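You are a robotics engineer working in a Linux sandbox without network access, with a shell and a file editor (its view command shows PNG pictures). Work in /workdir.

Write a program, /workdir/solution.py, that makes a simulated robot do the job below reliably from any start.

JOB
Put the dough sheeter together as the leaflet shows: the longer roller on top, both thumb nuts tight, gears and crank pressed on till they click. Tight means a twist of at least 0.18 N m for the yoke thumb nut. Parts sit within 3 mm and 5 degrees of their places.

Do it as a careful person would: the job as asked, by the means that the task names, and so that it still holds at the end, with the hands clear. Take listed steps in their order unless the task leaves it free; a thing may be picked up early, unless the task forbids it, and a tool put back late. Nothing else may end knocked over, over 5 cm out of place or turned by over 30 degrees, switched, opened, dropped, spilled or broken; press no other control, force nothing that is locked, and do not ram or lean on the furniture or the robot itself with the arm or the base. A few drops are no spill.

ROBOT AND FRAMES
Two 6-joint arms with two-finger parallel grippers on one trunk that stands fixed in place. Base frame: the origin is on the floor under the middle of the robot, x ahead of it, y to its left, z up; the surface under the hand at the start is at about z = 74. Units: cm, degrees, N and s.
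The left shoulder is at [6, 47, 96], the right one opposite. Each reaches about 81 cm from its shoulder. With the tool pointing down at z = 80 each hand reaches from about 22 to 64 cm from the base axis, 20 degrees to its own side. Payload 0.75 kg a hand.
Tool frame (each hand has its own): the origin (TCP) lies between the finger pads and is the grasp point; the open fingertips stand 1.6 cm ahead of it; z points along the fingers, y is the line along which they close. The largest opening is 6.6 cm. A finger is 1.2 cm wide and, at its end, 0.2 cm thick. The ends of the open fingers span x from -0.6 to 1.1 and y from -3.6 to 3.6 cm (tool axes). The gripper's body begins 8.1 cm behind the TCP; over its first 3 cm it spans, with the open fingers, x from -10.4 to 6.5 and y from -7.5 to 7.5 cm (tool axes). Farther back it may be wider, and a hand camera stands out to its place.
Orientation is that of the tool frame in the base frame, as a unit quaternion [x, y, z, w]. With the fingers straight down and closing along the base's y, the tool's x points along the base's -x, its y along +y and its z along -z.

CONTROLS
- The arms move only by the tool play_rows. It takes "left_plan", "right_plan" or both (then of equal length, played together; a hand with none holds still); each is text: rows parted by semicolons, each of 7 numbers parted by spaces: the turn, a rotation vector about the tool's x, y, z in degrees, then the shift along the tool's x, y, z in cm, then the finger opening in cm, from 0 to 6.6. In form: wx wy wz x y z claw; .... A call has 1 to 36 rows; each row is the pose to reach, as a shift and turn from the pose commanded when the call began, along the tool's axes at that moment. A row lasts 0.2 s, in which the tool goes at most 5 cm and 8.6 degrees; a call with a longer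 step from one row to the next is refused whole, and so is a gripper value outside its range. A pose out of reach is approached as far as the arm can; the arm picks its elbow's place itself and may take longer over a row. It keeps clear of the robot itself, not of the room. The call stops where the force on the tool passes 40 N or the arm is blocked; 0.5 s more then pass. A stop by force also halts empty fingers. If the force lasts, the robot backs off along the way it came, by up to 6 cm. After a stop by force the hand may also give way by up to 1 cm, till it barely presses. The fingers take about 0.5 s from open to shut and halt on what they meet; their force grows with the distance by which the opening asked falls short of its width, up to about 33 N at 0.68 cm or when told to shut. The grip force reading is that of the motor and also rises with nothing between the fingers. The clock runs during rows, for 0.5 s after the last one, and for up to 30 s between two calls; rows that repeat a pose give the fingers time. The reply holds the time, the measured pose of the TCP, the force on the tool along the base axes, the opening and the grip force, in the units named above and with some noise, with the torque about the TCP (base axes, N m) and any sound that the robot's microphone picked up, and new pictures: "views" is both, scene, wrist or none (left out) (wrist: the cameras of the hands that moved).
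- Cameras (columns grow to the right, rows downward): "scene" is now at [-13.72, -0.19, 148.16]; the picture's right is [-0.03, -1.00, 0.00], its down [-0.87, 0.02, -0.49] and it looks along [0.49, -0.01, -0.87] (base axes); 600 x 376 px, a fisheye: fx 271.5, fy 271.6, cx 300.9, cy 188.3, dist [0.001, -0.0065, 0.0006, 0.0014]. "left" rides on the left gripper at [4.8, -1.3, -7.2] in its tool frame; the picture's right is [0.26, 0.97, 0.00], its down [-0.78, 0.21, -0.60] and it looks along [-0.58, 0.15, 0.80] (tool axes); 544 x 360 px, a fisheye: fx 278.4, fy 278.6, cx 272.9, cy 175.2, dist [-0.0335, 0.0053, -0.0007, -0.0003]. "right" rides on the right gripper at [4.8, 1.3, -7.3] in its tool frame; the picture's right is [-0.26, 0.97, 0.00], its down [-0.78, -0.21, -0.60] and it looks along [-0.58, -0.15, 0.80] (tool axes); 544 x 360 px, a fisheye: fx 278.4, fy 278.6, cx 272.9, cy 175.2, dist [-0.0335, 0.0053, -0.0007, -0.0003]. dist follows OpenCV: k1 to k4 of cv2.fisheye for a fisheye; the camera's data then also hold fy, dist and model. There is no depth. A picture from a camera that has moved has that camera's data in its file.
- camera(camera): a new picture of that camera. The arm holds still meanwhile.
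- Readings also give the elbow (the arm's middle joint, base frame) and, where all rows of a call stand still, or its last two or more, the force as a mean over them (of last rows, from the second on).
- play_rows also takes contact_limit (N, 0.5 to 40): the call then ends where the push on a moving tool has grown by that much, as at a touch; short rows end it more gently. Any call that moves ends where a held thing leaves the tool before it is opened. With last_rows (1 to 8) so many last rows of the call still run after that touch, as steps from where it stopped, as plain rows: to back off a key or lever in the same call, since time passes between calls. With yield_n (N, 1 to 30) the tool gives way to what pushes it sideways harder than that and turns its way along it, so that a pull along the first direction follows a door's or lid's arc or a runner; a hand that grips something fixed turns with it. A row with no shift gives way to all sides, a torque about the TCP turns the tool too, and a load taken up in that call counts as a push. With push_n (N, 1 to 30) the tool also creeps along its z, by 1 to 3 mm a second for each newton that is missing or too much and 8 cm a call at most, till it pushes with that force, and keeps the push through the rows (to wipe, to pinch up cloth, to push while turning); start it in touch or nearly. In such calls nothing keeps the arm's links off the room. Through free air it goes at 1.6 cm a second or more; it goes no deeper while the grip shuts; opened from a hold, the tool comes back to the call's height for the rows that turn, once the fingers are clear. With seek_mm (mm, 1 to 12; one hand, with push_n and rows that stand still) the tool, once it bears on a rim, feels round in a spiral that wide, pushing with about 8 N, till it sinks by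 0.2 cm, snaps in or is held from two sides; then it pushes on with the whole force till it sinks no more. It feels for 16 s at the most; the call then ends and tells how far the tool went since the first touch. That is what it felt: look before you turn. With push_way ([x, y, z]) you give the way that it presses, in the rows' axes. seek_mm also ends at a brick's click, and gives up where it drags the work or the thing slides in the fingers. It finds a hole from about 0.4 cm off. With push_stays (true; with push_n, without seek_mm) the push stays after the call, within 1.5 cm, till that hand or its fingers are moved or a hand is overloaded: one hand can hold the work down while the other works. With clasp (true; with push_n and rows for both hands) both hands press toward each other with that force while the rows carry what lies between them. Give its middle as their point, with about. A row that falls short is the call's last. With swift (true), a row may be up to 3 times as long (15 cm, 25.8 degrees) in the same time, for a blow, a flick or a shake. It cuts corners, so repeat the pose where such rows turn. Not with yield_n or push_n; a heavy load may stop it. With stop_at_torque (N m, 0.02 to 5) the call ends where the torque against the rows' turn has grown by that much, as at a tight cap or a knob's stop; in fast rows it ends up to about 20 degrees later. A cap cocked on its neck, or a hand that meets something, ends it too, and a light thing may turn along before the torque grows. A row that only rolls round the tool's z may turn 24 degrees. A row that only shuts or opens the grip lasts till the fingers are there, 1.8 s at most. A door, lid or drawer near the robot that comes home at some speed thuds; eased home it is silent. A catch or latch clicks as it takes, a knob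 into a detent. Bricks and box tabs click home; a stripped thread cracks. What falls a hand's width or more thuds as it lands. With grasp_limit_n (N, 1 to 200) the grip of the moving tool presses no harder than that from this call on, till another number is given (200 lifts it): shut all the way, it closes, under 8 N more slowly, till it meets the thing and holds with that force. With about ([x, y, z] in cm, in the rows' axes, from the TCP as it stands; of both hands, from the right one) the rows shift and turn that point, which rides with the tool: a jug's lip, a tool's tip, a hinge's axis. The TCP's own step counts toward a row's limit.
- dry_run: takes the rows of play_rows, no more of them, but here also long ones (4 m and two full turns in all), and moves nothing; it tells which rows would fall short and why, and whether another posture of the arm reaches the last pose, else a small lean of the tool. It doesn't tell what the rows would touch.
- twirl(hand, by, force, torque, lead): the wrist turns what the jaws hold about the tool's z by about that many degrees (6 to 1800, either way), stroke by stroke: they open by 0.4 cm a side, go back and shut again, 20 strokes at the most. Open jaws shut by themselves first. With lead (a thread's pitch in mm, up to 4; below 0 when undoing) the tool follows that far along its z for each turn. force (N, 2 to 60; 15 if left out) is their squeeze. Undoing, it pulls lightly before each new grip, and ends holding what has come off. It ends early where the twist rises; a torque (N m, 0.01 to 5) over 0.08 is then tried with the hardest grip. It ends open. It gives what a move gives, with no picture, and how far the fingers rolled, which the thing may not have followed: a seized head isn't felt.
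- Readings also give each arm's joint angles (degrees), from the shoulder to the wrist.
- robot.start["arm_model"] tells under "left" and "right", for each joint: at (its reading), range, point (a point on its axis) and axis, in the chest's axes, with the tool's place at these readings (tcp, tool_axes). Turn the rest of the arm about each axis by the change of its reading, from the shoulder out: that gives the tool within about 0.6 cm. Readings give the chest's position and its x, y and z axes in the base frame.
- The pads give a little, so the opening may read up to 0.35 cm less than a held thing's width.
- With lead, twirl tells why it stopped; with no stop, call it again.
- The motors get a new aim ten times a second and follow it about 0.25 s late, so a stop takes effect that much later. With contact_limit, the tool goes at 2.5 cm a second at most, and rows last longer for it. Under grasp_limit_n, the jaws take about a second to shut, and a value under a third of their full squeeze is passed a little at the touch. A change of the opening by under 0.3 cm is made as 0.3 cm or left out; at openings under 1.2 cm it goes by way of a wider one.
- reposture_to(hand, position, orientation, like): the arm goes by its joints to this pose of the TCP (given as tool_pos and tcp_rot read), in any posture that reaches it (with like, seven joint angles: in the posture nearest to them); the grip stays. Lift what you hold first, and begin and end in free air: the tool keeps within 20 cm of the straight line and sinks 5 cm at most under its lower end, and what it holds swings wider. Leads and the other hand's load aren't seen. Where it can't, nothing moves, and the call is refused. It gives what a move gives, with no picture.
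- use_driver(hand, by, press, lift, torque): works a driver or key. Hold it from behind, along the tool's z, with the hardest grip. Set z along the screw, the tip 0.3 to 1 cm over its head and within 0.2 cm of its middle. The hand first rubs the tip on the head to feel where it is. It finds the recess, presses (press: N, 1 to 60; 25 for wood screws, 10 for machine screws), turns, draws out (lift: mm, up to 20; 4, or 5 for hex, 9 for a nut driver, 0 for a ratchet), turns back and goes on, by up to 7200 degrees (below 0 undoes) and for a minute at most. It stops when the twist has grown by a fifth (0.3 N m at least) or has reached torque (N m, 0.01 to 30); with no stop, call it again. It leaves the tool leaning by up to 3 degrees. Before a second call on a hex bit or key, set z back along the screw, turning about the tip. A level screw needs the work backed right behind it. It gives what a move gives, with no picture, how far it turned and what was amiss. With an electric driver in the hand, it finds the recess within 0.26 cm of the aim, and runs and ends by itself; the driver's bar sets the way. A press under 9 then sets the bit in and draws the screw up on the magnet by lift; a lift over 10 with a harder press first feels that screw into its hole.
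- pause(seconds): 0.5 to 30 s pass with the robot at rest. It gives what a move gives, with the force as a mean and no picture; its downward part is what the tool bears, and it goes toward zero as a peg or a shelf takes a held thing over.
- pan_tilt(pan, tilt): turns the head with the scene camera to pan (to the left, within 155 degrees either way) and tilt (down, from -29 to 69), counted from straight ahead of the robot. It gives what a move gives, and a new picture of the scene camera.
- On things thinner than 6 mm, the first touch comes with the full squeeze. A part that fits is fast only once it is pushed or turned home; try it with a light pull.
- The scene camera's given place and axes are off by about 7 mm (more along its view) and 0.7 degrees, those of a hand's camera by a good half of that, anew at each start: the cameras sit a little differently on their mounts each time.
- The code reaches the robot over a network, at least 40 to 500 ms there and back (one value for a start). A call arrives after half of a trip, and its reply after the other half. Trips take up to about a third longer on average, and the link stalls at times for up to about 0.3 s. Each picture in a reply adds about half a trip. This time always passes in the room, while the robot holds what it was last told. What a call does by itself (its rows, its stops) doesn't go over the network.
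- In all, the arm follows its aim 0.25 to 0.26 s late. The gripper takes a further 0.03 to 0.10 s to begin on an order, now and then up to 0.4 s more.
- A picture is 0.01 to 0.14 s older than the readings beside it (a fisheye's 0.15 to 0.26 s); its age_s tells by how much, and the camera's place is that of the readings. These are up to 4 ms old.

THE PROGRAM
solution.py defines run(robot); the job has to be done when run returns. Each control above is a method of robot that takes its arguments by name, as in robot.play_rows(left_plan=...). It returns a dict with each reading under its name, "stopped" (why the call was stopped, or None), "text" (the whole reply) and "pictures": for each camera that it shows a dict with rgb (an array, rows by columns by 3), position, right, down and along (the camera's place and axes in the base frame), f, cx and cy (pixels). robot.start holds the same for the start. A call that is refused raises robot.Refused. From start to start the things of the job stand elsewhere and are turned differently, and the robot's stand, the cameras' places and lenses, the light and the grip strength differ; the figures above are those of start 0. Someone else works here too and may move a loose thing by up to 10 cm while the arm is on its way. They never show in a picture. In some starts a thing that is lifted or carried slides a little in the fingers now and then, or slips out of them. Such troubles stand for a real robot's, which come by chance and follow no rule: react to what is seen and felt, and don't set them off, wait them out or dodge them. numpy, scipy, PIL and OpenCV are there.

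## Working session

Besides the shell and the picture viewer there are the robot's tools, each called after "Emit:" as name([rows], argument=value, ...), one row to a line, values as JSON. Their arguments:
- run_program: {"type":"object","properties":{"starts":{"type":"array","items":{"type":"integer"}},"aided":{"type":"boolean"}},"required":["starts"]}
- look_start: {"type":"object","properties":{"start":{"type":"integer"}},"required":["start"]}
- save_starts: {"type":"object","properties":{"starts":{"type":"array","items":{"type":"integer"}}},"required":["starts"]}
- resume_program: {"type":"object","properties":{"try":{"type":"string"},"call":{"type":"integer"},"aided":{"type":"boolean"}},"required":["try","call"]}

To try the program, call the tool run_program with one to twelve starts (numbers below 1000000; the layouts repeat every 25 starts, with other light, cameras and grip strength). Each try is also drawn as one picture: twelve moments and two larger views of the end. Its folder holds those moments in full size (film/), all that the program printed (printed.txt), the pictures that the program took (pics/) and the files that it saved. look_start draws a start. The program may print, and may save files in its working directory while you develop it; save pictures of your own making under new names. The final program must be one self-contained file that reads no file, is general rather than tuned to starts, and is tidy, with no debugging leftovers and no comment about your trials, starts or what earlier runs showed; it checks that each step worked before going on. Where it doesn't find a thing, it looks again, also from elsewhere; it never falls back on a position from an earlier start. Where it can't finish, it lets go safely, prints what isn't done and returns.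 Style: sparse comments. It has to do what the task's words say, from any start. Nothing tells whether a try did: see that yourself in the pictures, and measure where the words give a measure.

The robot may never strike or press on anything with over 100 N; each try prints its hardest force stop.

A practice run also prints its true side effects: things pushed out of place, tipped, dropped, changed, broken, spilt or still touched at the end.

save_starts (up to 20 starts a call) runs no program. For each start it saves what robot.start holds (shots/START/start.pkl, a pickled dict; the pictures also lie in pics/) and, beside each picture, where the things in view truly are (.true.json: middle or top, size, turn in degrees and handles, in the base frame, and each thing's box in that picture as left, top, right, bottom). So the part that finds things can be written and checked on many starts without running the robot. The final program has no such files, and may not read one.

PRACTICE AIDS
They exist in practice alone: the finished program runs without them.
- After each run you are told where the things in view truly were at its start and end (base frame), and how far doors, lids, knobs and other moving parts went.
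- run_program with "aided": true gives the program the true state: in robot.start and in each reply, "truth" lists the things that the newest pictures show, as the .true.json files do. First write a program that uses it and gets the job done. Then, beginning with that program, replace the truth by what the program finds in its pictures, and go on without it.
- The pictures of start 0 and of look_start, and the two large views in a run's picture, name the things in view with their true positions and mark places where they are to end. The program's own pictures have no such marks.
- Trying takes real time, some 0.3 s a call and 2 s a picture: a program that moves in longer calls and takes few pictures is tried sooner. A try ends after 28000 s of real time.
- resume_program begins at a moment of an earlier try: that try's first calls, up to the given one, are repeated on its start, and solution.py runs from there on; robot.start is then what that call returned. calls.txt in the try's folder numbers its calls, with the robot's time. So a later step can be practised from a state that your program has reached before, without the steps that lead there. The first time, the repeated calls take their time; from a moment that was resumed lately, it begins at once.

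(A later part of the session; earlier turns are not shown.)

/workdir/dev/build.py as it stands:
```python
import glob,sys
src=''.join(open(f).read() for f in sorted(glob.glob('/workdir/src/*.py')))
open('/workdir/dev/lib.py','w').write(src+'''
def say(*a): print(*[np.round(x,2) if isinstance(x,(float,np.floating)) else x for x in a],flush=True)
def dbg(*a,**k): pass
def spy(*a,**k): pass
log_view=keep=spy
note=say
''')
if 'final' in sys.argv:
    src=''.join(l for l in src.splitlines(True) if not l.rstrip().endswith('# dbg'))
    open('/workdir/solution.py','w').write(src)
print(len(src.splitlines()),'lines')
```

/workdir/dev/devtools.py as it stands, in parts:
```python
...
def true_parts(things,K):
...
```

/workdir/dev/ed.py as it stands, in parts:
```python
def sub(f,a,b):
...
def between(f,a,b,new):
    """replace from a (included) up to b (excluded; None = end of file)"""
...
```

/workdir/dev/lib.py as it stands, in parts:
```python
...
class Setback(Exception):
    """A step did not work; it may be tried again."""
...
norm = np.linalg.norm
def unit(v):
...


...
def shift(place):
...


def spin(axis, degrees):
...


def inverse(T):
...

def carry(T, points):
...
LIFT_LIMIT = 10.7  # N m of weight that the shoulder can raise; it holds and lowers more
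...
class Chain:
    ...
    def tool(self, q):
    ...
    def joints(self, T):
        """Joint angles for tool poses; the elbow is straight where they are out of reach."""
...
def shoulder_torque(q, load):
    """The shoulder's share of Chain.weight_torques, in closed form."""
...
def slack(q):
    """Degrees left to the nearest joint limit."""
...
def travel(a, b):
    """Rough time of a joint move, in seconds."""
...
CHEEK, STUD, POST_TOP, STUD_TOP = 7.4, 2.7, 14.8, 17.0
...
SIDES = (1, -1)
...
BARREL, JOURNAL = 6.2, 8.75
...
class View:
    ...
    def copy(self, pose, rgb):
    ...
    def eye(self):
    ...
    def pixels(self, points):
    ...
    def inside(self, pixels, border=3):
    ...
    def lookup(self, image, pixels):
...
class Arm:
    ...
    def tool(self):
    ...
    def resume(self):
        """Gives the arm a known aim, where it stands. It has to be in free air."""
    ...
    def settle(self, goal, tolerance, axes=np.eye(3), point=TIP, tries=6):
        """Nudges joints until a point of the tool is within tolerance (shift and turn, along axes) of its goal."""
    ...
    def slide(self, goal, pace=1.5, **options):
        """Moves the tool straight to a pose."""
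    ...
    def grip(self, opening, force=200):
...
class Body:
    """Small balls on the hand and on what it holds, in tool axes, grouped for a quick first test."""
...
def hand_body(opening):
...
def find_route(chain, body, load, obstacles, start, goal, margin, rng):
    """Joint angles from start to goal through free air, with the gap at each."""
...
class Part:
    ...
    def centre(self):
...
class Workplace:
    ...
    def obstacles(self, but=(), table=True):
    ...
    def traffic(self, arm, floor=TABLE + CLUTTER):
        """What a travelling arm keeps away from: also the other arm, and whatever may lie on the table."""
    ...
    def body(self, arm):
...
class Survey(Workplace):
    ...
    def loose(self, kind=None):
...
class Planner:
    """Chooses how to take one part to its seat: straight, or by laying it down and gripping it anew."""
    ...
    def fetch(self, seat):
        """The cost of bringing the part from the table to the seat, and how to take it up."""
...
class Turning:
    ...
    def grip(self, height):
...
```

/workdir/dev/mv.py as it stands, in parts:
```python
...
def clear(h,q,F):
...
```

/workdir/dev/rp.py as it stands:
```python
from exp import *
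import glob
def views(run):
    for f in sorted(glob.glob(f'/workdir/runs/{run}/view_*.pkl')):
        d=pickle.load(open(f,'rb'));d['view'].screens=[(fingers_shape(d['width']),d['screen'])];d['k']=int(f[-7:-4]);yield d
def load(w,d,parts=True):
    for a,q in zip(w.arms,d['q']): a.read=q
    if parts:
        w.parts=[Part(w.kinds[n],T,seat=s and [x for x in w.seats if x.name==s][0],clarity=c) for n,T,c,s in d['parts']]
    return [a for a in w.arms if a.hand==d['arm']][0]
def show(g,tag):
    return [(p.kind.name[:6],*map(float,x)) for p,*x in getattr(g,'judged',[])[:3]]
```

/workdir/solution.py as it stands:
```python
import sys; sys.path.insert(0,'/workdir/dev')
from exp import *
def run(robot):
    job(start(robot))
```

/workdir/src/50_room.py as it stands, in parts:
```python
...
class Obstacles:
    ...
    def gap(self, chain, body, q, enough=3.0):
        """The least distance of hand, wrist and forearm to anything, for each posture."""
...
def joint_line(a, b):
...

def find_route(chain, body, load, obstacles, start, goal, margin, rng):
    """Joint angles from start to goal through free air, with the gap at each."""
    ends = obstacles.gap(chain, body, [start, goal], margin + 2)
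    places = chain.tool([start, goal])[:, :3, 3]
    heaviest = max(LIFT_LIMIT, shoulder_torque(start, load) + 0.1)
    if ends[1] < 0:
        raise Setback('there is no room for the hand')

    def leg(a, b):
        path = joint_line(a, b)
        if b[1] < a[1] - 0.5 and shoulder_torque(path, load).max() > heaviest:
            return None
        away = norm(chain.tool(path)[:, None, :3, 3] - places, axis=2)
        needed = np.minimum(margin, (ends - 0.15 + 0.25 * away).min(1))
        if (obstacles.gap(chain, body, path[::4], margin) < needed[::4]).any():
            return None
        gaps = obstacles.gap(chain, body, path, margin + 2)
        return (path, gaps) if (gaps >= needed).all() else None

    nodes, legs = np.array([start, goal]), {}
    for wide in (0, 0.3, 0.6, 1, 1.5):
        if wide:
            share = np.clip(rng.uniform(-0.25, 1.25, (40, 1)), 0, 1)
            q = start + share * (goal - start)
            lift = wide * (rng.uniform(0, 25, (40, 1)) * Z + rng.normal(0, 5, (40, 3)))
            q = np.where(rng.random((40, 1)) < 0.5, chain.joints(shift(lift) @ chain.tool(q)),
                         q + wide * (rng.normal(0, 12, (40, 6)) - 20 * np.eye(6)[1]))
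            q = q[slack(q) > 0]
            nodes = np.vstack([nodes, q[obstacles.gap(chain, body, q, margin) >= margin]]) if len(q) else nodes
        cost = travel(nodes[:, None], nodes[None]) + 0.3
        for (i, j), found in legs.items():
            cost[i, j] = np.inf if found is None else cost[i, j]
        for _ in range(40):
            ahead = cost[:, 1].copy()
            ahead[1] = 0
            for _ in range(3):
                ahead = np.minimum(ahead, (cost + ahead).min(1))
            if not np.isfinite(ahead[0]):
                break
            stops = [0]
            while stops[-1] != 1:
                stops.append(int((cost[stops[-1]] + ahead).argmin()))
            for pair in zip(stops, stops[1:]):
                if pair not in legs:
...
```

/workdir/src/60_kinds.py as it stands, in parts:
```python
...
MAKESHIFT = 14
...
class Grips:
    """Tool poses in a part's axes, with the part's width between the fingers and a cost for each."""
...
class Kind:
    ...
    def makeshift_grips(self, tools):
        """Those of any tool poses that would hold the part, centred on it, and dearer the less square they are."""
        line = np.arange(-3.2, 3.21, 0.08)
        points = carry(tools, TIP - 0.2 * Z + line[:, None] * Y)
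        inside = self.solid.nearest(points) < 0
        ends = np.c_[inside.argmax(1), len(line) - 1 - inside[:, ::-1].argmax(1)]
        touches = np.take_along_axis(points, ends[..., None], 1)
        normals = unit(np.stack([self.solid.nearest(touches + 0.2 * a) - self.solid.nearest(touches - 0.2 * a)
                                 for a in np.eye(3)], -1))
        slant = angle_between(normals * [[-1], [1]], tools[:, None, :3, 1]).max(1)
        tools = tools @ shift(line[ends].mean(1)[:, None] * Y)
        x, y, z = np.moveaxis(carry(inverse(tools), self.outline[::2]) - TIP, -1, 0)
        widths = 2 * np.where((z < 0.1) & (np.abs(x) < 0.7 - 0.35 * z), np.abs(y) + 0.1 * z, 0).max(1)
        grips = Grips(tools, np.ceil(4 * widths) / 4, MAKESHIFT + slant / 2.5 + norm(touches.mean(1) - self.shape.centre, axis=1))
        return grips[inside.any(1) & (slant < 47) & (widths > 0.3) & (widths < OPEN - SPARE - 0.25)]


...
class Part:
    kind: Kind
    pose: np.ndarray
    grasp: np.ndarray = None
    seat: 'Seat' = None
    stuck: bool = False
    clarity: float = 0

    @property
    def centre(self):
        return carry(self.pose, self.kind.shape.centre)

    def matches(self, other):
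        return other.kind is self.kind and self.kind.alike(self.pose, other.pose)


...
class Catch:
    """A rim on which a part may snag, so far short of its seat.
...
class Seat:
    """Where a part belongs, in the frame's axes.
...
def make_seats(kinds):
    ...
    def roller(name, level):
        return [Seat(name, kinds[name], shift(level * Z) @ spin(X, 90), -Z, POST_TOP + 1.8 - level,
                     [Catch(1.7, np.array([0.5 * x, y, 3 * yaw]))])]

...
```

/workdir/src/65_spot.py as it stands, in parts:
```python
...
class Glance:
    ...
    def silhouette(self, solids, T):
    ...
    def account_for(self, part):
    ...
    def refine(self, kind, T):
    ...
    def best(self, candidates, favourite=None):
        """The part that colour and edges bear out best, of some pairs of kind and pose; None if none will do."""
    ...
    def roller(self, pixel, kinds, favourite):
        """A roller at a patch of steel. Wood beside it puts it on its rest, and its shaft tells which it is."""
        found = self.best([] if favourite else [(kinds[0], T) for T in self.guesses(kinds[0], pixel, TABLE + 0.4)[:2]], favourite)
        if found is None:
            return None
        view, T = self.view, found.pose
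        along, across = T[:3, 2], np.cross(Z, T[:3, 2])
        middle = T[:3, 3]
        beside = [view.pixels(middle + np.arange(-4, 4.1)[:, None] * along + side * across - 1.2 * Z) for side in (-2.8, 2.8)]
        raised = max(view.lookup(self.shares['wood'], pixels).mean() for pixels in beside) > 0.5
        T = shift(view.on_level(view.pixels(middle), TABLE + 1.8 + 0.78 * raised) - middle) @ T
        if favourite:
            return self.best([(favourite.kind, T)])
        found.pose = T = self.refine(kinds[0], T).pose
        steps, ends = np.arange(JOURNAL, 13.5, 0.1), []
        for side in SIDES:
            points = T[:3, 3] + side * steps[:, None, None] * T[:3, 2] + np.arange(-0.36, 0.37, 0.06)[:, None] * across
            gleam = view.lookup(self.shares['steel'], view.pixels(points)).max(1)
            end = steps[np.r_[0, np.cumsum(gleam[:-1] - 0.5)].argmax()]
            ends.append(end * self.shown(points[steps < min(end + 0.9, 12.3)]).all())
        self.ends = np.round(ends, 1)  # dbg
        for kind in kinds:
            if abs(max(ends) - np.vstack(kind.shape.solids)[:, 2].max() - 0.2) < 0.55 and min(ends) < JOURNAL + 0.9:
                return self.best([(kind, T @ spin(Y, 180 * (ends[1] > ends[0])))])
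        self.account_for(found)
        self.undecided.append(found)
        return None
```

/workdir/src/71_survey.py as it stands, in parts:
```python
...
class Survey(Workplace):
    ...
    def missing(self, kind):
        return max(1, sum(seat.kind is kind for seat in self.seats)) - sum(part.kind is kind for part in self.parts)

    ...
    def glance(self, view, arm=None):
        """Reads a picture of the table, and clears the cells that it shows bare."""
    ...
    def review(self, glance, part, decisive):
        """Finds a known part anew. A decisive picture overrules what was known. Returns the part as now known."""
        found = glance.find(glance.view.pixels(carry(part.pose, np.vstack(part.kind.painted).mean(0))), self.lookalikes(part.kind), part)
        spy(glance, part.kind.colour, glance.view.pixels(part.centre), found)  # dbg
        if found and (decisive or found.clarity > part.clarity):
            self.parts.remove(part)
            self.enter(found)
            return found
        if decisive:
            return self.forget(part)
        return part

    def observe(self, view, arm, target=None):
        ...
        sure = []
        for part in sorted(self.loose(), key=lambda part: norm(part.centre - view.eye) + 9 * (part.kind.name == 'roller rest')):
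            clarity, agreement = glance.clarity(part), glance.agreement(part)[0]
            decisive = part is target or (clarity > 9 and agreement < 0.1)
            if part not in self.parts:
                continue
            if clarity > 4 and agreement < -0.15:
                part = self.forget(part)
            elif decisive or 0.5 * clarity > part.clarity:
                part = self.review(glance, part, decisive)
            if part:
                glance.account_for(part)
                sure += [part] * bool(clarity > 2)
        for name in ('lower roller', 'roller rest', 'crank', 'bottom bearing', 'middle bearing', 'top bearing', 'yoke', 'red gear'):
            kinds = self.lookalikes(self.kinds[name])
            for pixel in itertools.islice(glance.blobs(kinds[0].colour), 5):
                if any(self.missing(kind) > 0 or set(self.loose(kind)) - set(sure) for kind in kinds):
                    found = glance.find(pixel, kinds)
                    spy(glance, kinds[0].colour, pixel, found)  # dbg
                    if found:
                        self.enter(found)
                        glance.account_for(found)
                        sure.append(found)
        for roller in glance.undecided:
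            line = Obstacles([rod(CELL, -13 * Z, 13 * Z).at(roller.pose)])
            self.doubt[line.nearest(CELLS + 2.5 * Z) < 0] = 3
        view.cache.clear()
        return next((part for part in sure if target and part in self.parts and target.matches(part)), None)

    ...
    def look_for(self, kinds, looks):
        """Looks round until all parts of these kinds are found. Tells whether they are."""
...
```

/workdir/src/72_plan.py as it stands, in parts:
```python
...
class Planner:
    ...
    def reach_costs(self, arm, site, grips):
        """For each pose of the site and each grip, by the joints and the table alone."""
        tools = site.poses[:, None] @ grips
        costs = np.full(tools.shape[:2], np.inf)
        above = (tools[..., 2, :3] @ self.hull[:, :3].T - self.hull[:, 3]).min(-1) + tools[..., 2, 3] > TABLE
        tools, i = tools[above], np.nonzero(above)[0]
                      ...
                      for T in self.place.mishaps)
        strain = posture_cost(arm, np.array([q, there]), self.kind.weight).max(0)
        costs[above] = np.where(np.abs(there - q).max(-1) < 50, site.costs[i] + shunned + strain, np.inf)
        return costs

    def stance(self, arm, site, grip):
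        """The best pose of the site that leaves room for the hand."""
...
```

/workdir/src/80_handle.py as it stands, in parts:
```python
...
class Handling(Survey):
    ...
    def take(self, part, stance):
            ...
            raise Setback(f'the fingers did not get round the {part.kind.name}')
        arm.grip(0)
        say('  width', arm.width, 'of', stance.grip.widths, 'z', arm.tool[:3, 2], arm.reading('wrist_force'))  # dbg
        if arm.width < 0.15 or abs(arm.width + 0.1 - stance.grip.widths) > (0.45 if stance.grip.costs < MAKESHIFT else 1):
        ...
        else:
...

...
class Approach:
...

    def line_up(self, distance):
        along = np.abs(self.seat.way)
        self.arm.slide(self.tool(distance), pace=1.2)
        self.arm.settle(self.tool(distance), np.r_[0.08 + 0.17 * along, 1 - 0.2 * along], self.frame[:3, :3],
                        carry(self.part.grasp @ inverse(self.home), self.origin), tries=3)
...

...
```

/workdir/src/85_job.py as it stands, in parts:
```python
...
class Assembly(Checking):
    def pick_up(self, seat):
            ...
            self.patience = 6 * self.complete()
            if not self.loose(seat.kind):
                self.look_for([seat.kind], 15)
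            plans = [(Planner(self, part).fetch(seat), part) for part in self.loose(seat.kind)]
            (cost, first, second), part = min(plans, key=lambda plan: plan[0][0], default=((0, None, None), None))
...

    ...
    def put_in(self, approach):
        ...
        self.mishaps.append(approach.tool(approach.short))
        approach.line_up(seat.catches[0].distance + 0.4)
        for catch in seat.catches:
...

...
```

```bash
cd /workdir/dev; cat > h1.py <<'E'
from rp import *
rng=np.random.default_rng(0)
for run,name,i in (('032_start4','top bearing',0),('032_start8','yoke',1),('032_start1','yoke',1)):
    w=resume(f'{run}/ck_s2.pkl',None);p=w.loose(w.kinds[name])[i];ob=w.obstacles(but=[p])
    for arm in w.arms:
        n=400000
        pts=carry(p.pose,p.kind.outline[rng.integers(len(p.kind.outline),size=n)]);pts[:,2]=np.maximum(pts[:,2],74.3)
        T=shift(pts)@spin(Z,rng.uniform(0,360,n))@spin(Y,180-rng.uniform(20,75,n))@spin(Z,rng.uniform(0,360,n))@shift(-TIP)
        q=arm.chain.joints(T);ok=slack(q-arm.offsets)>1.2;T,q,pts=T[ok][:4000],q[ok][:4000],pts[ok][:4000]
        if not len(T): print(run,arm.hand,'unreachable');continue
        for op in (0.0,3.0):
            g=ob.gap(arm.chain,hand_body(op),q,1.0);j=np.argsort(-g)[:3]
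            print(run,arm.hand,ok.sum(),'open',op,'free',(g>0.1).sum(),(g>-0.4).sum(),[(round(g[k],2),(pts[k]-p.centre).round(1),T[k,:3,2].round(2),T[k,:3,1].round(2)) for k in j][:2])
E
python h1.py
```

```text
032_start4 left 2232 open 0.0 free 1 5 [(np.float64(0.13), array([-0.4,  2. ,  1.7]), array([ 0.5 , -0.74, -0.45]), array([ 0.2 ,  0.6 , -0.77])), (np.float64(-0.02), array([-0.3,  1.9,  1.7]), array([ 0.47, -0.71, -0.52]), array([ 0.16,  0.65, -0.74]))]
032_start4 left 2232 open 3.0 free 1 5 [(np.float64(0.13), array([-0.4,  2. ,  1.7]), array([ 0.5 , -0.74, -0.45]), array([ 0.2 ,  0.6 , -0.77])), (np.float64(-0.11), array([-0.3,  1.9,  1.7]), array([ 0.47, -0.71, -0.52]), array([ 0.16,  0.65, -0.74]))]
032_start4 right 15265 open 0.0 free 0 0 [(np.float64(-0.6), array([ 0.5, -2.1,  0.8]), array([ 0.35,  0.75, -0.57]), array([-0.94,  0.28, -0.2 ])), (np.float64(-0.62), array([ 0.5, -2.1,  0.8]), array([ 0.41,  0.8 , -0.43]), array([-0.91,  0.41, -0.11]))]
032_start4 right 15265 open 3.0 free 0 0 [(np.float64(-0.6), array([ 0.5, -2.1,  0.8]), array([ 0.35,  0.75, -0.57]), array([-0.94,  0.28, -0.2 ])), (np.float64(-0.62), array([-1.3, -0.3,  1.7]), array([ 0.55,  0.28, -0.79]), array([0.73, 0.29, 0.62]))]
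032_start8 left 16493 open 0.0 free 1 8 [(np.float64(0.13), array([-0.2,  4. ,  0.4]), array([ 0.23, -0.77, -0.6 ]), array([ 0.93, -0.02,  0.38])), (np.float64(0.08), array([0.3, 3.4, 0.5]), array([ 0.3 , -0.68, -0.67]), array([0.94, 0.08, 0.33]))]
032_start8 left 16493 open 3.0 free 0 7 [(np.float64(0.06), array([0.3, 3.4, 0.5]), array([ 0.3 , -0.68, -0.67]), array([0.94, 0.08, 0.33])), (np.float64(0.0), array([-0.9,  3.9,  0.5]), array([ 0.21, -0.66, -0.72]), array([0.96, 0.01, 0.28]))]
032_start8 right 36738 open 0.0 free 34 174 [(np.float64(0.76), array([ 0.9, -3.9,  0.5]), array([ 0.23,  0.71, -0.67]), array([0.37, 0.57, 0.73])), (np.float64(0.71), array([ 1.1, -0.9,  0.5]), array([ 0.31,  0.66, -0.69]), array([-0.01,  0.73,  0.69]))]
032_start8 right 36738 open 3.0 free 8 91 [(np.float64(0.46), array([ 0.1, -4. ,  0.5]), array([ 0.16,  0.73, -0.66]), array([-0.96,  0.28,  0.07])), (np.float64(0.3), array([ 0.8, -2.7,  0.5]), array([ 0.26,  0.72, -0.65]), array([-0.97,  0.19, -0.17]))]
032_start1 left unreachable
032_start1 right 55510 open 0.0 free 232 576 [(np.float64(0.87), array([-1.7, -1.7,  0.5]), array([ 0.27,  0.4 , -0.88]), array([0.49, 0.72, 0.48])), (np.float64(0.86), array([-2.2, -3. ,  0.5]), array([ 0.11,  0.51, -0.86]), array([-0.14, -0.84, -0.52]))]
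032_start1 right 55510 open 3.0 free 90 354 [(np.float64(0.65), array([-2.4, -1.7,  0.5]), array([ 0.19,  0.51, -0.84]), array([-0.95,  0.32, -0.02])), (np.float64(0.64), array([-2. , -2.1,  0.5]), array([ 0.17,  0.5 , -0.85]), array([ 0.96, -0.28,  0.03]))]
```

```bash
cd /workdir; grep -B7 -A2 "no free way" runs/032_start*/log.txt | cut -d/ -f2- | cut -c1-150 | sed 's/032_start//; s/.log.txt//' | grep -v "view\|frame \["; cat dev/devtools.py | sed -n 1,200p | grep -n "def \|class "
```

```text
17-right middle bearing cost 0.06 right direct [27.78  6.63 75.86] t 438.2 call 177
17-  hover [-0.04 -0.01  0.    0.02 -0.   -0.17] 10.63 16
17-  at part [ 0.13  0.05 -0.03  0.12 -0.07 -0.31] open 4.7
17-  width 2.23 of 2.3 z [ 0.09  0.1  -0.99] [-2.2 -4.3  0.8]
17-  hold  [ 0.03  0.01 -0.01 -0.03  0.22  0.01] q 0.58 | loose [ 0.04  0.01 -0.01 -0.07  0.45  0.03] 0.58
17:SETBACK right middle bearing there is no free way for the arm call 185
17-  hold  [ 0.01  0.   -0.01 -0.11  0.21 -0.08] q 0.57 | loose [ 0.02  0.01 -0.01 -0.38  0.49 -0.15] 0.57
--
21-white gear cost 0.0 right direct [24.45 -6.06 75.1 ] t 1439.2 call 521
21-  hover [ 0.1  -0.01 -0.01 -0.01  0.04 -0.01] 12.28 16
21-  at part [-0.07  0.03  0.03 -0.26 -0.07 -0.48] open 4.46
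21-  width 1.96 of 2.06 z [-0. -0. -1.] [-0.8 -2.1  6.3]
21-  hold  [-0.01 -0.   -0.01 -0.03  0.01 -0.1 ] q 0.67 | loose [-0.   -0.   -0.03 -0.09 -0.18 -0.15] 0.67
21:SETBACK white gear there is no free way for the arm call 528
21-  hold  [ 0.01 -0.   -0.02 -0.14  0.08 -0.11] q 0.65 | loose [ 0.04  0.01 -0.1  -0.48  0.19 -0.21] 0.65
--
5-left top bearing cost 1.56 right direct [33.39 -2.34 75.69] t 461.4 call 176
5-  hover [ 0.07  0.01  0.   -0.02  0.08 -0.67] 11.35 16
5-  at part [-0.    0.06  0.01  0.27  0.14  0.01] open 4.7
5-  width 2.22 of 2.3 z [-0.06  0.61 -0.79] [-2.2 -1.2  1.5]
5-  hold  [ 0.05 -0.01  0.01  0.14  0.13 -0.32] q 0.72 | loose [ 0.03 -0.02  0.05  0.33  0.12 -0.5 ] 0.73
5:SETBACK left top bearing there is no free way for the arm call 185
5-  hold  [ 0.    0.01  0.01  0.12  0.04 -0.17] q 0.7 | loose [-0.01  0.    0.03  0.27  0.13 -0.2 ] 0.7
--
8-  hover [-0.06 -0.    0.03  0.01  0.01  0.17] 6.41 16
8-  at part [-0.02 -0.03  0.06  0.11  0.03  0.15] open 6.0
8-  width 3.55 of 3.6 z [ 0.12 -0.5  -0.86] [-8.2  1.8  1.6]
8-  heave [14.2  58.64 54.34 33.24 55.95 87.1 ] [14.2  58.64 43.34 29.98 65.33 93.71] [ 14.2   58.64  61.32  42.43 101.88  95.82] [11
8-  hold  [-0.    0.01 -0.02 -0.03 -0.12  0.07] q 0.73 | loose [ 0.03  0.   -0.05 -0.04 -0.05  0.05] 0.73
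8:SETBACK upper roller there is no free way for the arm call 161
8:SETBACK upper roller there is no free way for the arm call 161
8-  hold  [-0.    0.   -0.01  0.    0.04 -0.  ] q 0.7 | loose [ 0.03 -0.01 -0.03  0.16  0.14  0.05] 0.71
--
8-right top bearing cost 15.49 left relay [47.08 12.05 75.69] t 483.4 call 194
8-  hover [ 0.01  0.04 -0.03 -0.04 -0.07 -1.  ] 9.81 16
8-  at part [-0.03  0.   -0.12 -0.03 -0.14  0.11] open 4.1
8-  width 2.24 of 2.3 z [ 0.39 -0.32 -0.86] [-3.6  1.6  2.3]
8-  hold  [-0.04  0.   -0.    0.25  0.2  -0.24] q 0.69 | loose [-0.05  0.    0.01  0.51  1.08 -0.36] 0.69
8:SETBACK right top bearing there is no free way for the arm call 204
8:SETBACK right top bearing there is no free way for the arm call 204
8:SETBACK right top bearing there is no free way for the arm call 204
8:SETBACK right top bearing there is no free way for the arm call 204
8-  laid [33.88 -4.19 74.  ] [ 0.07 -0.09  0.02 -0.28  0.11  0.39] [-1.   2.9  2.4]
6:def which(): return int(os.getcwd().split('start')[-1].split('_')[0])
7:class Proxy:
10:    def __init__(s,robot,n=0):
12:    def __getattr__(s,name):
15:        def g(**k):
20:    def __getstate__(s): return dict(n=s.n,verbose=s.verbose)
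21:    def __setstate__(s,d): s.__dict__.update(d)
22:def save(w,name):
25:def restore(path,robot):
29:def draw(view,items,sc=3,at=None,half=70,rot=True,gamma=0.7,size=None):
39:def tile(ims,cols):
44:def truth(s):
46:def pick_truth(s,name): return [shift([*x['centre'][:2],74])@spin(Z,x['yaw']) for x in truth(s) if name in x['name']]
48:def true_parts(things,K):
```

```bash
cd /workdir/dev; cat > r0.py <<'E'
from exp import *
lib.say=lambda *a:None
LY=pickle.load(open('/workdir/tmp/layouts.pkl','rb'))
w=resume('030_start2/ck_s0.pkl',None);w.doubt[:]=0;w.top[:]=True;w.top[:2]=False;w.top[:,np.abs(CELLS[0,:,1])>58]=False;w.mishaps=[]
probs=[]
def add(tag,arm,a,b,body,load):
    for x in w.arms: x.read=PARKED-x.offsets
    lowest=carry(arm.chain.tool([a,b]),body.balls[...,:3].reshape(-1,3))[...,2].min()
    probs.append((tag,arm.chain,body,load,w.traffic(arm,min(TABLE+CLUTTER,lowest-1)),a,b))
for s in eval(sys.argv[1]):
    F=LY[s][0];w.calibration.frame=F;w.parts=true_parts(LY[s][1],w.kinds);w.leaflet=F@shift([28,0,0]);last={}
    for seat in w.seats:
        c=[p for p in w.parts if p.kind is seat.kind and p.seat is None]
        if not c:
            w.parts.append(Part(seat.kind,F@seat.pose,seat=seat));continue
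        p=max(c,key=lambda p:p.centre[1]) if 'left' in seat.name else c[0]
        for k in range(3):
            cost,a,b=Planner(w,p).fetch(seat);arm=a and a.arm
            if arm is None: break
            qa,qb=arm.chain.joints(a.clear),arm.chain.joints(b.clear)
            add(f'{s} {seat.name} to',arm,last.get(arm,PARKED),qa,hand_body(round(float(a.grip.widths)+1.8,1)),0)
            w.held={arm:p}
            if shoulder_torque(qa,p.kind.weight)<LIFT_LIMIT: add(f'{s} {seat.name} carry',arm,qa,qb,Body(float(a.grip.widths),carry(inverse(a.grip.tools),p.kind.outline)),p.kind.weight)
            w.held={};last={arm:qb};p.pose=b.pose
            if b.site.seat: break
        p.pose=F@seat.pose;p.seat=seat
    print(s,len(probs),end='; ',flush=True)
pickle.dump(probs,open(sys.argv[2],'wb'))
E
(python r0.py 'range(0,25,2)' ../tmp/routes0.pkl &  python r0.py 'range(1,25,2)' ../tmp/routes1.pkl; wait)
cat > r1.py <<'E'
from exp import *
probs=pickle.load(open(sys.argv[1],'rb'));rng=np.random.default_rng(1);T=[];L=[]
for tag,*a in probs:
    t=time.process_time()
    try: path,g=find_route(*a,2.0,rng);L.append(travel(path[1:],path[:-1]).sum())
    except Setback as e: print(tag,e,a[3].gap(a[0],a[1],[a[4],a[5]],4).round(2),shoulder_torque(np.array(a[4:6]),a[2]).round(1),round(time.process_time()-t,1))
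    T.append(time.process_time()-t)
print(len(T),'cpu mean',np.mean(T).round(2),'max',np.max(T).round(1),'travel',np.mean(L).round(2),np.max(L).round(1))
E
(python r1.py ../tmp/routes0.pkl & python r1.py ../tmp/routes1.pkl; wait)
```

```text
0 36; 1 35; 2 68; 3 64; 4 97; 6 131; 5 98; 8 162; 10 194; 7 128; 9 160; 12 226; 14 256; 11 196; 16 288; 13 232; 15 264; 18 321; 20 353; 17 298; 22 381; 24 413; 19 330; 21 364; 23 403; 11 left yoke carry there is no free way for the arm [0.9 0.9] [7.9 7.2] 0.9
13 right middle bearing carry there is no free way for the arm [0.9 0.9] [9.8 8.1] 0.8
19 white gear carry there is no free way for the arm [0.9 1.8] [9.2 5.9] 4.0
21 right top bearing carry there is no free way for the arm [0.9 1.2] [8.6 6.1] 0.7
21 white gear carry there is no free way for the arm [3.42 0.21] [7.4 6.5] 3.2
403 cpu mean 0.15 max 4.0 travel 3.74 8.1
0 left middle bearing carry there is no free way for the arm [0.9 1.2] [8.2 7.9] 1.3
8 right top bearing carry there is no free way for the arm [0.9 0.9] [9.4 7.9] 0.9
10 white gear carry there is no free way for the arm [4.   0.13] [9.2 7.9] 1.1
20 left yoke carry there is no free way for the arm [0.9 0.9] [6.7 9.1] 0.9
20 white gear carry there is no free way for the arm [3.55 0.55] [7.5 7. ] 1.2
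413 cpu mean 0.15 max 1.3 travel 3.85 7.6
```

```bash
cd /workdir/dev; cat ed.py; python - <<'E'
from ed import *
between('50_room.py','def find_route(','        cost = travel(nodes','''def find_route(chain, body, load, obstacles, start, goal, margin, rng):
    """Joint angles from start to goal through free air, with the gap at each."""
    ends, tools = obstacles.gap(chain, body, [start, goal], margin + 2), chain.tool([start, goal])
    heaviest = max(LIFT_LIMIT, shoulder_torque(start, load) + 0.1)
    if ends[1] < 0:
        raise Setback('there is no room for the hand')

    def needed(q):
        away = norm((chain.tool(q)[:, None] - tools)[..., :3, 3], axis=2)
        return np.minimum(margin, (ends - 0.15 + 0.25 * np.maximum(0, away - 1)).min(1))

    def leg(a, b):
        path = joint_line(a, b)
        if b[1] < a[1] - 0.5 and shoulder_torque(path, load).max() > heaviest:
            return None
        least = needed(path)
        if (obstacles.gap(chain, body, path[::4], margin) < least[::4]).any():
            return None
        gaps = obstacles.gap(chain, body, path, margin + 2)
        return (path, gaps) if (gaps >= least).all() else None

    def waypoints(wide):
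        """Postures above the straight way, and others that draw back from its ends."""
        q = start + np.clip(rng.uniform(-0.25, 1.25, (40, 1)), 0, 1) * (goal - start)
        lift = wide * (rng.uniform(0, 25, (40, 1)) * Z + rng.normal(0, 5, (40, 3)))
        q = np.where(rng.random((40, 1)) < 0.5, chain.joints(shift(lift) @ chain.tool(q)),
                     q + wide * (rng.normal(0, 12, (40, 6)) - 20 * np.eye(6)[1]))
        up, back = rng.uniform(0, 14, (2, 12, 2, 1))
        q = np.vstack([q, *chain.joints(shift(up * Z + rng.normal(0, 3 * wide, (12, 2, 3))) @ tools @ shift(-0.7 * back * Z))])
        q = q[slack(q) > 0]
        return q[obstacles.gap(chain, body, q, margin) >= margin] if len(q) else q

    nodes, legs = np.array([start, goal]), {}
    for wide in (0, 0.3, 0.6, 1, 1, 1.5, 1.5):
        nodes = np.vstack([nodes, waypoints(wide)]) if wide else nodes
''')
sub('50_room.py','''        for _ in range(40):
            ahead = cost[:, 1].copy()
            ahead[1] = 0
            for _ in range(3):''','''        for _ in range(40 + int(60 * wide)):
            ahead = cost[:, 1].copy()
            ahead[1] = 0
            for _ in range(4):''')
E
cd ..; python dev/build.py; cd dev; (python r1.py ../tmp/routes0.pkl & python r1.py ../tmp/routes1.pkl; wait)
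```

```text
def sub(f,a,b):
    f='/workdir/src/'+f if not f.startswith('/') else f
    s=open(f).read(); assert s.count(a)==1,(f,a[:60],s.count(a)); open(f,'w').write(s.replace(a,b))
def between(f,a,b,new):
    """replace from a (included) up to b (excluded; None = end of file)"""
    f='/workdir/src/'+f
    s=open(f).read(); assert s.count(a)==1,(f,a,s.count(a)); i=s.index(a); j=len(s) if b is None else s.index(b,i+1); open(f,'w').write(s[:i]+new+s[j:])
2544 lines
20 left yoke carry there is no free way for the arm [0.9 0.9] [6.7 9.1] 2.6
413 cpu mean 0.17 max 3.3 travel 3.85 7.6
11 left yoke carry there is no free way for the arm [0.9 0.9] [7.9 7.2] 3.7
19 white gear carry there is no free way for the arm [0.9 1.8] [9.2 5.9] 11.8
403 cpu mean 0.19 max 11.8 travel 3.73 7.8
```

```bash
cd /workdir/dev; cat > r2.py <<'E'
from exp import *
probs=pickle.load(open('../tmp/routes0.pkl','rb'))+pickle.load(open('../tmp/routes1.pkl','rb'))
for tag,chain,body,load,ob,a,b in probs:
    if tag in sys.argv[1:]:
        print(tag,a.round(),b.round(),chain.tool(a)[:3,3].round(),chain.tool(a)[:3,2].round(2),chain.tool(b)[:3,3].round(),chain.tool(b)[:3,2].round(2))
        for q in (a,b):
            T=shift(np.arange(0,21,2)[:,None]*Z)@chain.tool(q);qq=chain.joints(T);print(ob.gap(chain,body,qq,6).round(1),slack(qq).round())
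        print(ob.gap(chain,body,joint_line(a,b)[::3],6).round(1))
E
python r2.py '20 left yoke carry' '11 left yoke carry' '19 white gear carry'
```

```text
20 left yoke carry [ 39.  23. 110.   1.  32.  -3.] [68. 45. 69.  1. 51. -4.] [ 40. -19.  81.] [ 0.2   0.17 -0.97] [27.  7. 81.] [ 0.08  0.25 -0.97]
[0.9 2.9 4.1 4.1 4.5 5.5 6.  6.  6.  6.  6. ] [22. 25. 28. 32. 35. 39. 42. 46. 49. 53. 56.]
[0.9 2.8 3.6 4.9 5.9 6.  6.  6.  6.  6.  6. ] [26. 27. 29. 30. 31. 32. 33. 32. 28. 24. 18.]
[ 0.9  0.  -1.2 -1.2 -1.2 -0.5  1.   0.9]
20 left yoke carry [ 68.  42.  77. -14.  78. -36.] [  57.   24.   79.  -20.   66. -116.] [27.  7. 81.] [ 0.12  0.36 -0.92] [39.  7. 96.] [ 0.38  0.   -0.92]
[0.9 2.9 4.2 5.2 5.9 6.  6.  6.  6.  6.  6. ] [29. 31. 32. 34. 34. 31. 28. 25. 22. 18. 14.]
[2.9 4.9 6.  6.  6.  6.  6.  6.  6.  6.  6. ] [47. 48. 48. 46. 42. 38. 33. 27. 21. 11. -6.]
[ 0.9  1.6 -0.4 -0.1  1.7]
11 left yoke carry [ 65.  34.  88.  10.  56. 164.] [35. 30. 97.  5. 61. 90.] [24.  2. 82.] [-0.11 -0.09 -0.99] [39. 22. 82.] [-0.14  0.02 -0.99]
[0.9 2.  2.  3.1 3.8 5.2 6.  6.  6.  6.  6. ] [6. 5. 5. 4. 4. 3. 3. 2. 2. 1. 1.]
[0.9 2.1 3.4 4.8 6.  6.  6.  6.  6.  6.  6. ] [41. 43. 45. 47. 49. 47. 43. 40. 37. 33. 29.]
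[ 0.9 -0.2 -2.2 -1.8 -1.1 -0.7 -0.4]
11 left yoke carry [ 35.  27. 103.   1.  51.  65.] [49. 19. 85.  1. 77. 49.] [40. 23. 81.] [ 0. -0. -1.] [35. 13. 96.] [-0.  0. -1.]
[0.9 2.9 4.4 5.1 6.  6.  6.  6.  6.  6.  6. ] [41. 44. 47. 50. 53. 54. 53. 49. 46. 42. 39.]
[2.9 4.9 6.  6.  6.  6.  6.  6.  6.  6.  6. ] [46. 43. 39. 35. 31. 28. 23. 19. 14.  9.  2.]
[0.9 1.1 0.4 1.4]
19 white gear carry [ 76.  51.  73. -65.  55. 109.] [ 12.  20. 121.  56.  46.  58.] [34.  5. 81.] [ 0.79  0.1  -0.61] [ 40. -28.  83.] [-0.01  0.61 -0.79]
[0.9 2.9 4.4 4.7 5.2 5.8 5.8 5.9 6.  6.  6. ] [20. 22. 24. 26. 28. 30. 31. 33. 34. 35. 36.]
[1.8 1.4 1.4 1.4 2.2 3.9 5.2 5.9 6.  6.  6. ] [36. 38. 40. 41. 42. 44. 46. 48. 50. 52. 51.]
[ 0.9 -0.9 -2.3 -3.5 -4.4 -5.  -5.2 -5.1 -4.7 -4.1 -3.2 -2.1 -0.9  0.4  1.7]
```

```bash
cd /workdir/dev; python - <<'E'
from ed import *
between('50_room.py','    nodes, legs = np.array([start, goal]), {}','                    break\n            else:','''    for wide in (0, 0.3, 0.6, 1, 1, 1.5, 1.5, 1, 2):
        nodes, legs = np.vstack([start, goal, *(waypoints(wide) if wide else ())]), {}
        cost = travel(nodes[:, None], nodes[None]) + 0.3
        for _ in range(40):
            ahead = cost[:, 1].copy()
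            ahead[1] = 0
            for _ in range(4):
                ahead = np.minimum(ahead, (cost + ahead).min(1))
            if not np.isfinite(ahead[0]):
                break
            stops = [0]
            while stops[-1] != 1:
                stops.append(int((cost[stops[-1]] + ahead).argmin()))
            for pair in zip(stops, stops[1:]):
                if pair not in legs:
                    legs[pair] = leg(*nodes[list(pair)])
                if legs[pair] is None:
                    cost[pair] = np.inf
                    cost[[stop for stop in pair if stop > 1]] += 0.4 * wide
''')
E
cd ..; python dev/build.py; cd dev; (python r1.py ../tmp/routes0.pkl & python r1.py ../tmp/routes1.pkl; wait)
```

```text
2542 lines
0 left middle bearing carry there is no free way for the arm [0.9 1.2] [8.2 7.9] 3.6
10 white gear carry there is no free way for the arm [4.   0.13] [9.2 7.9] 3.6
413 cpu mean 0.19 max 4.0 travel 3.88 7.6
11 left yoke carry there is no free way for the arm [0.9 0.9] [7.9 7.2] 3.1
19 white gear carry there is no free way for the arm [0.9 1.8] [9.2 5.9] 7.8
403 cpu mean 0.2 max 10.4 travel 3.76 7.9
```

```bash
cd /workdir/dev; python r2.py '0 left middle bearing carry' '10 white gear carry'; cat > r3.py <<'E'
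from exp import *
import inspect
probs=pickle.load(open('../tmp/routes0.pkl','rb'))+pickle.load(open('../tmp/routes1.pkl','rb'))
src=inspect.getsource(lib.find_route).replace("                if legs[pair] is None:\n","                if legs[pair] is None:\n                    F.append(pair)\n").replace("        cost = travel(","        print(wide,len(nodes),len(F),sum(p[0]==0 for p in F),sum(p[1]==1 for p in F),sum(p[0]==0 and p[1]==1 for p in F));F.clear()\n        cost = travel(")
F=[];g=dict(vars(lib));g['F']=F;exec(src,g)
for tag,*a in probs:
    if tag in sys.argv[1:]:
        print(tag)
        try: g['find_route'](*a,2.0,np.random.default_rng(3))
        except Setback as e: print(e)
E
python r3.py '11 left yoke carry' '19 white gear carry' '0 left middle bearing carry'
```

```text
0 left middle bearing carry [  35.   42.  100.  125.   30. -143.] [ 70.  30.  88. -69.  60. 106.] [50.  7. 81.] [ 0.41 -0.76 -0.5 ] [39.  3. 95.] [ 0.87 -0.01 -0.5 ]
[0.9 2.  1.9 1.9 2.3 3.7 5.  5.7 6.  6.  6. ] [20. 18. 17. 16. 15. 14. 14. 14. 14. 15. 16.]
[1.2 2.9 4.8 6.  6.  6.  6.  6.  6.  6.  6. ] [41. 43. 45. 46. 47. 48. 49. 48. 44. 40. 36.]
[ 0.9  0.2 -0.9 -1.8 -1.1 -1.  -1.2 -1.7 -2.  -2.  -1.6 -0.7  0.6  0.6 -0.3 -0.2  0.1]
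10 white gear carry [64. 46. 64. -5. 63. 35.] [ 24.  52. 102. 117.  74. -37.] [32.  3. 82.] [ 0.11  0.07 -0.99] [ 45. -11.  82.] [ 0.12  0.99 -0.07]
[4.1 4.9 5.5 6.  6.  6.  6.  6.  6.  6.  6. ] [25. 27. 28. 29. 30. 31. 28. 24. 19. 13.  5.]
[0.1 1.4 1.4 1.4 2.1 3.8 5.2 5.9 6.  6.  6. ] [19. 22. 26. 29. 32. 35. 38. 41. 44. 46. 49.]
[ 4.1  2.5 -0.3 -1.2 -1.2 -1.2 -0.5  0.7  0.4 -0.7  0.3]
0 left middle bearing carry
0 2 0 0 0 0
0.3 37 1 1 1 1
0.6 47 40 23 15 1
1 57 40 32 9 1
1 53 40 36 5 1
1.5 52 40 33 8 1
11 left yoke carry
0 2 39 33 7 1
0.3 35 1 1 1 1
0.6 47 40 21 15 1
1 50 40 27 14 1
1 46 40 33 8 1
1.5 44 40 32 9 1
11 left yoke carry
0 2 22 19 4 1
0.3 58 1 1 1 1
19 white gear carry
0 2 10 6 5 1
0.3 35 1 1 1 1
0.6 32 40 15 20 1
1 49 40 14 19 1
1 48 40 29 12 1
1.5 46 40 26 15 1
1.5 48 40 27 13 1
1 54 40 26 15 1
2 45 40 27 14 1
there is no free way for the arm
```

```bash
cd /workdir/dev; python - <<'E'
from ed import *
sub('50_room.py','''                    cost[[stop for stop in pair if stop > 1]] += 0.4 * wide
''','''                    cost[pair[0]] *= 1.15
                    cost[:, pair[1]] *= 1.15
''')
E
cd ..; python dev/build.py; cd dev; (python r1.py ../tmp/routes0.pkl & python r1.py ../tmp/routes1.pkl; wait)
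```

```text
2543 lines
413 cpu mean 0.1 max 1.2 travel 3.96 8.0
403 cpu mean 0.1 max 4.1 travel 3.84 9.0
```

```bash
cd /workdir/dev; python - <<'E'
from ed import *
between('65_spot.py','''        if favourite:
            return self.best([(favourite.kind, T)])''',None,'''        found.pose = self.refine(found.kind, T).pose
        ends = [self.shaft_end(found, side) for side in SIDES]
        self.ends = np.round(ends, 1)  # dbg
        told = [(kind, found.pose @ spin(Y, 180 * (ends[1] > ends[0]))) for kind in kinds
                if abs(max(ends) - np.vstack(kind.shape.solids)[:, 2].max() - 0.2) < 0.55 and min(ends) < JOURNAL + 0.9]
        if not told and not favourite:
            self.account_for(found)
            self.undecided.append(found)
            return None
        part = self.best(told or [(found.kind, found.pose)])
        if part:
            part.certain = favourite is not None and favourite.matches(part) and (favourite.certain or bool(told))
        return part

    def shaft_end(self, roller, side):
        """How far from a roller's middle its shaft ends on one side; 0 unless it stands out against the table."""
        view, T, steps = self.view, roller.pose, np.arange(JOURNAL, 13.5, 0.1)
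        axis = T[:3, 3] + side * steps[:, None] * T[:3, 2]
        across = unit(np.cross(axis[0] - view.eye, T[:3, 2]))
        middle, beside = (view.pixels(axis[:, None] + offsets[:, None] * across)
                          for offsets in (np.arange(-0.36, 0.37, 0.06), np.array([-1.1, 1.1])))
        end = np.r_[0, np.cumsum(view.lookup(self.shares['steel'], middle).max(1)[:-1] - 0.5)].argmax()
        stretch = slice(min(end + 9, 36))
        open_table = self.top & ~self.silhouette(roller.kind.shape.solids[:1], T)
        plain = (view.inside(middle[stretch]).all() and view.lookup(open_table, middle[stretch]).all()
                 and view.lookup(self.shares['steel'], beside[stretch]).mean() < 0.2)
        return steps[end] * (plain and norm(middle[-1, 6] - middle[0, 6]) > 18)
''')
sub('60_kinds.py','''    stuck: bool = False
''','''    stuck: bool = False
    certain: bool = True  # a roller is, once two pictures agree on its shaft
''')
sub('71_survey.py',"sum(part.kind is kind for part in self.parts)","sum(part.kind is kind and part.certain for part in self.parts)")
sub('71_survey.py',"if found and (decisive or found.clarity > part.clarity):","if found and (decisive or found.clarity > part.clarity or not part.certain):")
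sub('71_survey.py',"elif decisive or 0.5 * clarity > part.clarity:","elif decisive or 0.5 * clarity > part.clarity or (clarity > 4 and not part.certain):")
sub('71_survey.py',"for roller in glance.undecided:","for roller in glance.undecided + [part for part in self.parts if not part.certain]:")
sub('85_job.py','''            if not self.loose(seat.kind):
                self.look_for([seat.kind], 15)
            plans = [(Planner(self, part).fetch(seat), part) for part in self.loose(seat.kind)]''','''            if not any(part.certain for part in self.loose(seat.kind)):
                self.look_for([seat.kind], 15)
            plans = [(Planner(self, part).fetch(seat), part) for part in self.loose(seat.kind) if part.certain]''')
sub('60_kinds.py','''        grips = Grips(tools, np.ceil(4 * widths) / 4, MAKESHIFT + slant / 2.5 + norm(touches.mean(1) - self.shape.centre, axis=1))
        return grips[inside.any(1) & (slant < 47) &''','''        lever = norm(touches.mean(1) - self.shape.centre, axis=1) * self.weight / 0.03
        grips = Grips(tools, np.ceil(4 * widths) / 4, MAKESHIFT + slant / 2.5 + lever)
        return grips[inside.any(1) & (slant < 35) & (lever < 15) &''')
sub('60_kinds.py','''        return [Seat(name, kinds[name], shift(level * Z) @ spin(X, 90), -Z, POST_TOP + 1.8 - level,
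                     [Catch(1.7, np.array([0.5 * x, y, 3 * yaw]))])]''','''        """The barrel dips one end between the bearings' flanges, and is then drawn toward that end."""
        return [Seat(name, kinds[name], shift(level * Z) @ spin(X, 90), -Z, POST_TOP + 1.8 - level,
                     [Catch(distance, np.array([0.5 * x, y, 3 * yaw]), aside * y + 3 * roll)
                      for distance, aside in ((2.05, 0.45), (1.4, -0.4))])]''')
sub('80_handle.py','''    def line_up(self, distance):
        along = np.abs(self.seat.way)
        self.arm.slide(self.tool(distance), pace=1.2)
        self.arm.settle(self.tool(distance), np.r_''','''    def line_up(self, catch):
        along, before = np.abs(self.seat.way), self.tool(catch.distance + 0.4, catch.lean + np.zeros(6))
        self.arm.slide(before, pace=1.2)
        self.arm.settle(before, np.r_''')
sub('85_job.py','approach.line_up(seat.catches[0].distance + 0.4)','approach.line_up(seat.catches[0])')
sub('72_plan.py',"np.array([q, there]), self.kind.weight).max(0)","np.array([q, there]), self.kind.weight * (1.25 if site.seat else 1)).max(0)")
sub('80_handle.py','''        arm.grip(0)
        say('  width\'''','''        if stance.grip.costs >= MAKESHIFT:
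            arm.grip(0, force=6)
        arm.grip(0)
        say('  width\'''')
E
cd ..; python dev/build.py; cd dev; python s2.py 032_start4,032_start1,032_start5,032_start8,032_start17,032_start21 40 | sed 's/array//g; s/032_start//' | cut -c1-150
```

```text
2560 lines
4 16 [7.5, 12.0] [(None, ([0. , 9.3]), [('lower ', 1.61, 0.55, 0.75, 0.94)]), (None, ([0. , 9.3]), [('lower ', 1.63, 0.57, 0.75, 0.94)])]
4 19 [4.8, 10.1] [(None, None, [('lower ', 1.53, 0.47, 0.69, 0.95)]), (None, None, [('lower ', 1.53, 0.47, 0.69, 0.95)]), (None, None, [('lower ', 1.5
4 20 [10.6, 6.6] [('low', ([11.2,  0. ]), [('lower ', 1.69, 0.63, 0.75, 0.83)])]
4 21 [7.3, 10.9] [('upp', ([ 9. , 12.7]), [('upper ', 1.58, 0.52, 0.71, 0.83)]), ('low', ([11.2,  0. ]), [('lower ', 1.71, 0.65, 0.78, 0.75)]), (None,
4 28 [7.3, 7.4] [(None, ([0., 0.]), [('lower ', 1.65, 0.59, 0.54, 0.97)]), ('low', ([10.6,  0. ]), [('lower ', 1.67, 0.61, 0.47, 0.98)])]
4 29 [7.4, 7.5] [(None, ([0., 0.]), [('lower ', 1.62, 0.56, 0.51, 0.96)]), (None, ([0., 0.]), [('lower ', 1.69, 0.63, 0.47, 0.98)])]
1 5 [5.9, 5.8] []
1 18 [14.7, 7.8] [('low', ([10.9,  9.2]), [('lower ', 1.74, 0.68, 0.72, 0.96)]), (None, None, [('lower ', 1.52, 0.46, 0.65, 0.94)])]
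5 17 [9.2, 9.7] [('low', ([11.,  0.]), [('lower ', 1.72, 0.66, 0.69, 0.99)]), (None, ([0., 9.]), [('lower ', 1.71, 0.65, 0.71, 0.97)])]
5 18 [10.0, 10.1] [('low', ([10.9,  9.4]), [('lower ', 1.73, 0.67, 0.73, 0.79)]), ('upp', ([12.5,  9.2]), [('upper ', 1.67, 0.61, 0.7, 0.96)])]
5 21 [8.0, 7.0] [('low', ([10.8,  9.5]), [('lower ', 1.62, 0.56, 0.6, 0.95)]), (None, ([12.6,  9.7]), [('lower ', 1.66, 0.6, 0.61, 0.95)])]
5 22 [8.1, 7.1] [('low', ([10.8,  9.6]), [('lower ', 1.63, 0.57, 0.58, 0.96)]), (None, ([12.7, 10.1]), [('lower ', 1.67, 0.61, 0.62, 0.95)])]
5 28 [10.5, 9.4] [(None, ([0., 0.]), [('lower ', 1.68, 0.62, 0.71, 0.99)]), (None, ([0., 0.]), [('lower ', 1.69, 0.63, 0.63, 0.98)])]
5 29 [9.9, 6.0] [(None, None, [('lower ', 1.47, 0.41, 0.57, 0.43)]), (None, None, [('lower ', 1.35, 0.29, 0.73, 0.32)])]
5 37 [7.7, 7.0] [('upp', ([12.3,  0. ]), [('upper ', 1.68, 0.62, 0.59, 0.98)])]
5 38 [7.8, 6.5] [('upp', ([12.3,  0. ]), [('upper ', 1.68, 0.62, 0.58, 0.98)])]
8 18 [9.8, 9.5] [('upp', ([12.6,  9. ]), [('upper ', 1.69, 0.63, 0.77, 0.96)]), ('low', ([11. ,  8.8]), [('lower ', 1.74, 0.68, 0.71, 0.95)])]
8 22 [8.4, 6.0] [(None, ([0. , 9.3]), [('lower ', 1.67, 0.61, 0.59, 0.96)]), (None, ([0. , 9.2]), [('lower ', 1.69, 0.63, 0.62, 0.97)])]
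8 23 [7.7, 5.5] [(None, ([0. , 9.4]), [('lower ', 1.69, 0.63, 0.59, 0.95)]), (None, ([0. , 9.2]), [('lower ', 1.74, 0.68, 0.61, 0.97)])]
17 10 [6.5, 5.7] [(None, None, [('lower ', 1.49, 0.43, 0.42, 0.67)]), (None, None, [('lower ', 1.33, 0.27, 0.29, 0.88)])]
17 17 [10.4, 9.6] [(None, ([0., 9.]), [('lower ', 1.63, 0.57, 0.77, 0.96)]), (None, ([0., 0.]), [('lower ', 1.69, 0.63, 0.73, 0.92)]), (None, None, [(
17 18 [5.8, 11.0] [('upp', ([12.5,  9. ]), [('upper ', 1.7, 0.64, 0.72, 0.99)]), ('low', ([11.,  9.]), [('lower ', 1.74, 0.68, 0.69, 0.97)])]
17 27 [5.5, 6.4] []
17 34 [11.2, 8.7] [('low', ([11.1,  0. ]), [('lower ', 1.8, 0.74, 0.72, 0.99)]), (None, ([0., 0.]), [('lower ', 1.67, 0.61, 0.68, 0.97)])]
17 35 [11.7, 5.3] [(None, None, [('lower ', 1.38, 0.33, 0.66, 0.34)]), (None, None, [('lower ', 1.42, 0.36, 0.84, 0.34)])]
21 14 [6.0, 5.0] []
21 31 [12.3, 5.7] [('low', ([11. ,  9.1]), [('lower ', 1.71, 0.65, 0.7, 0.97)]), (None, ([13.4,  0. ]), [('lower ', 1.64, 0.58, 0.7, 0.95)])]
```

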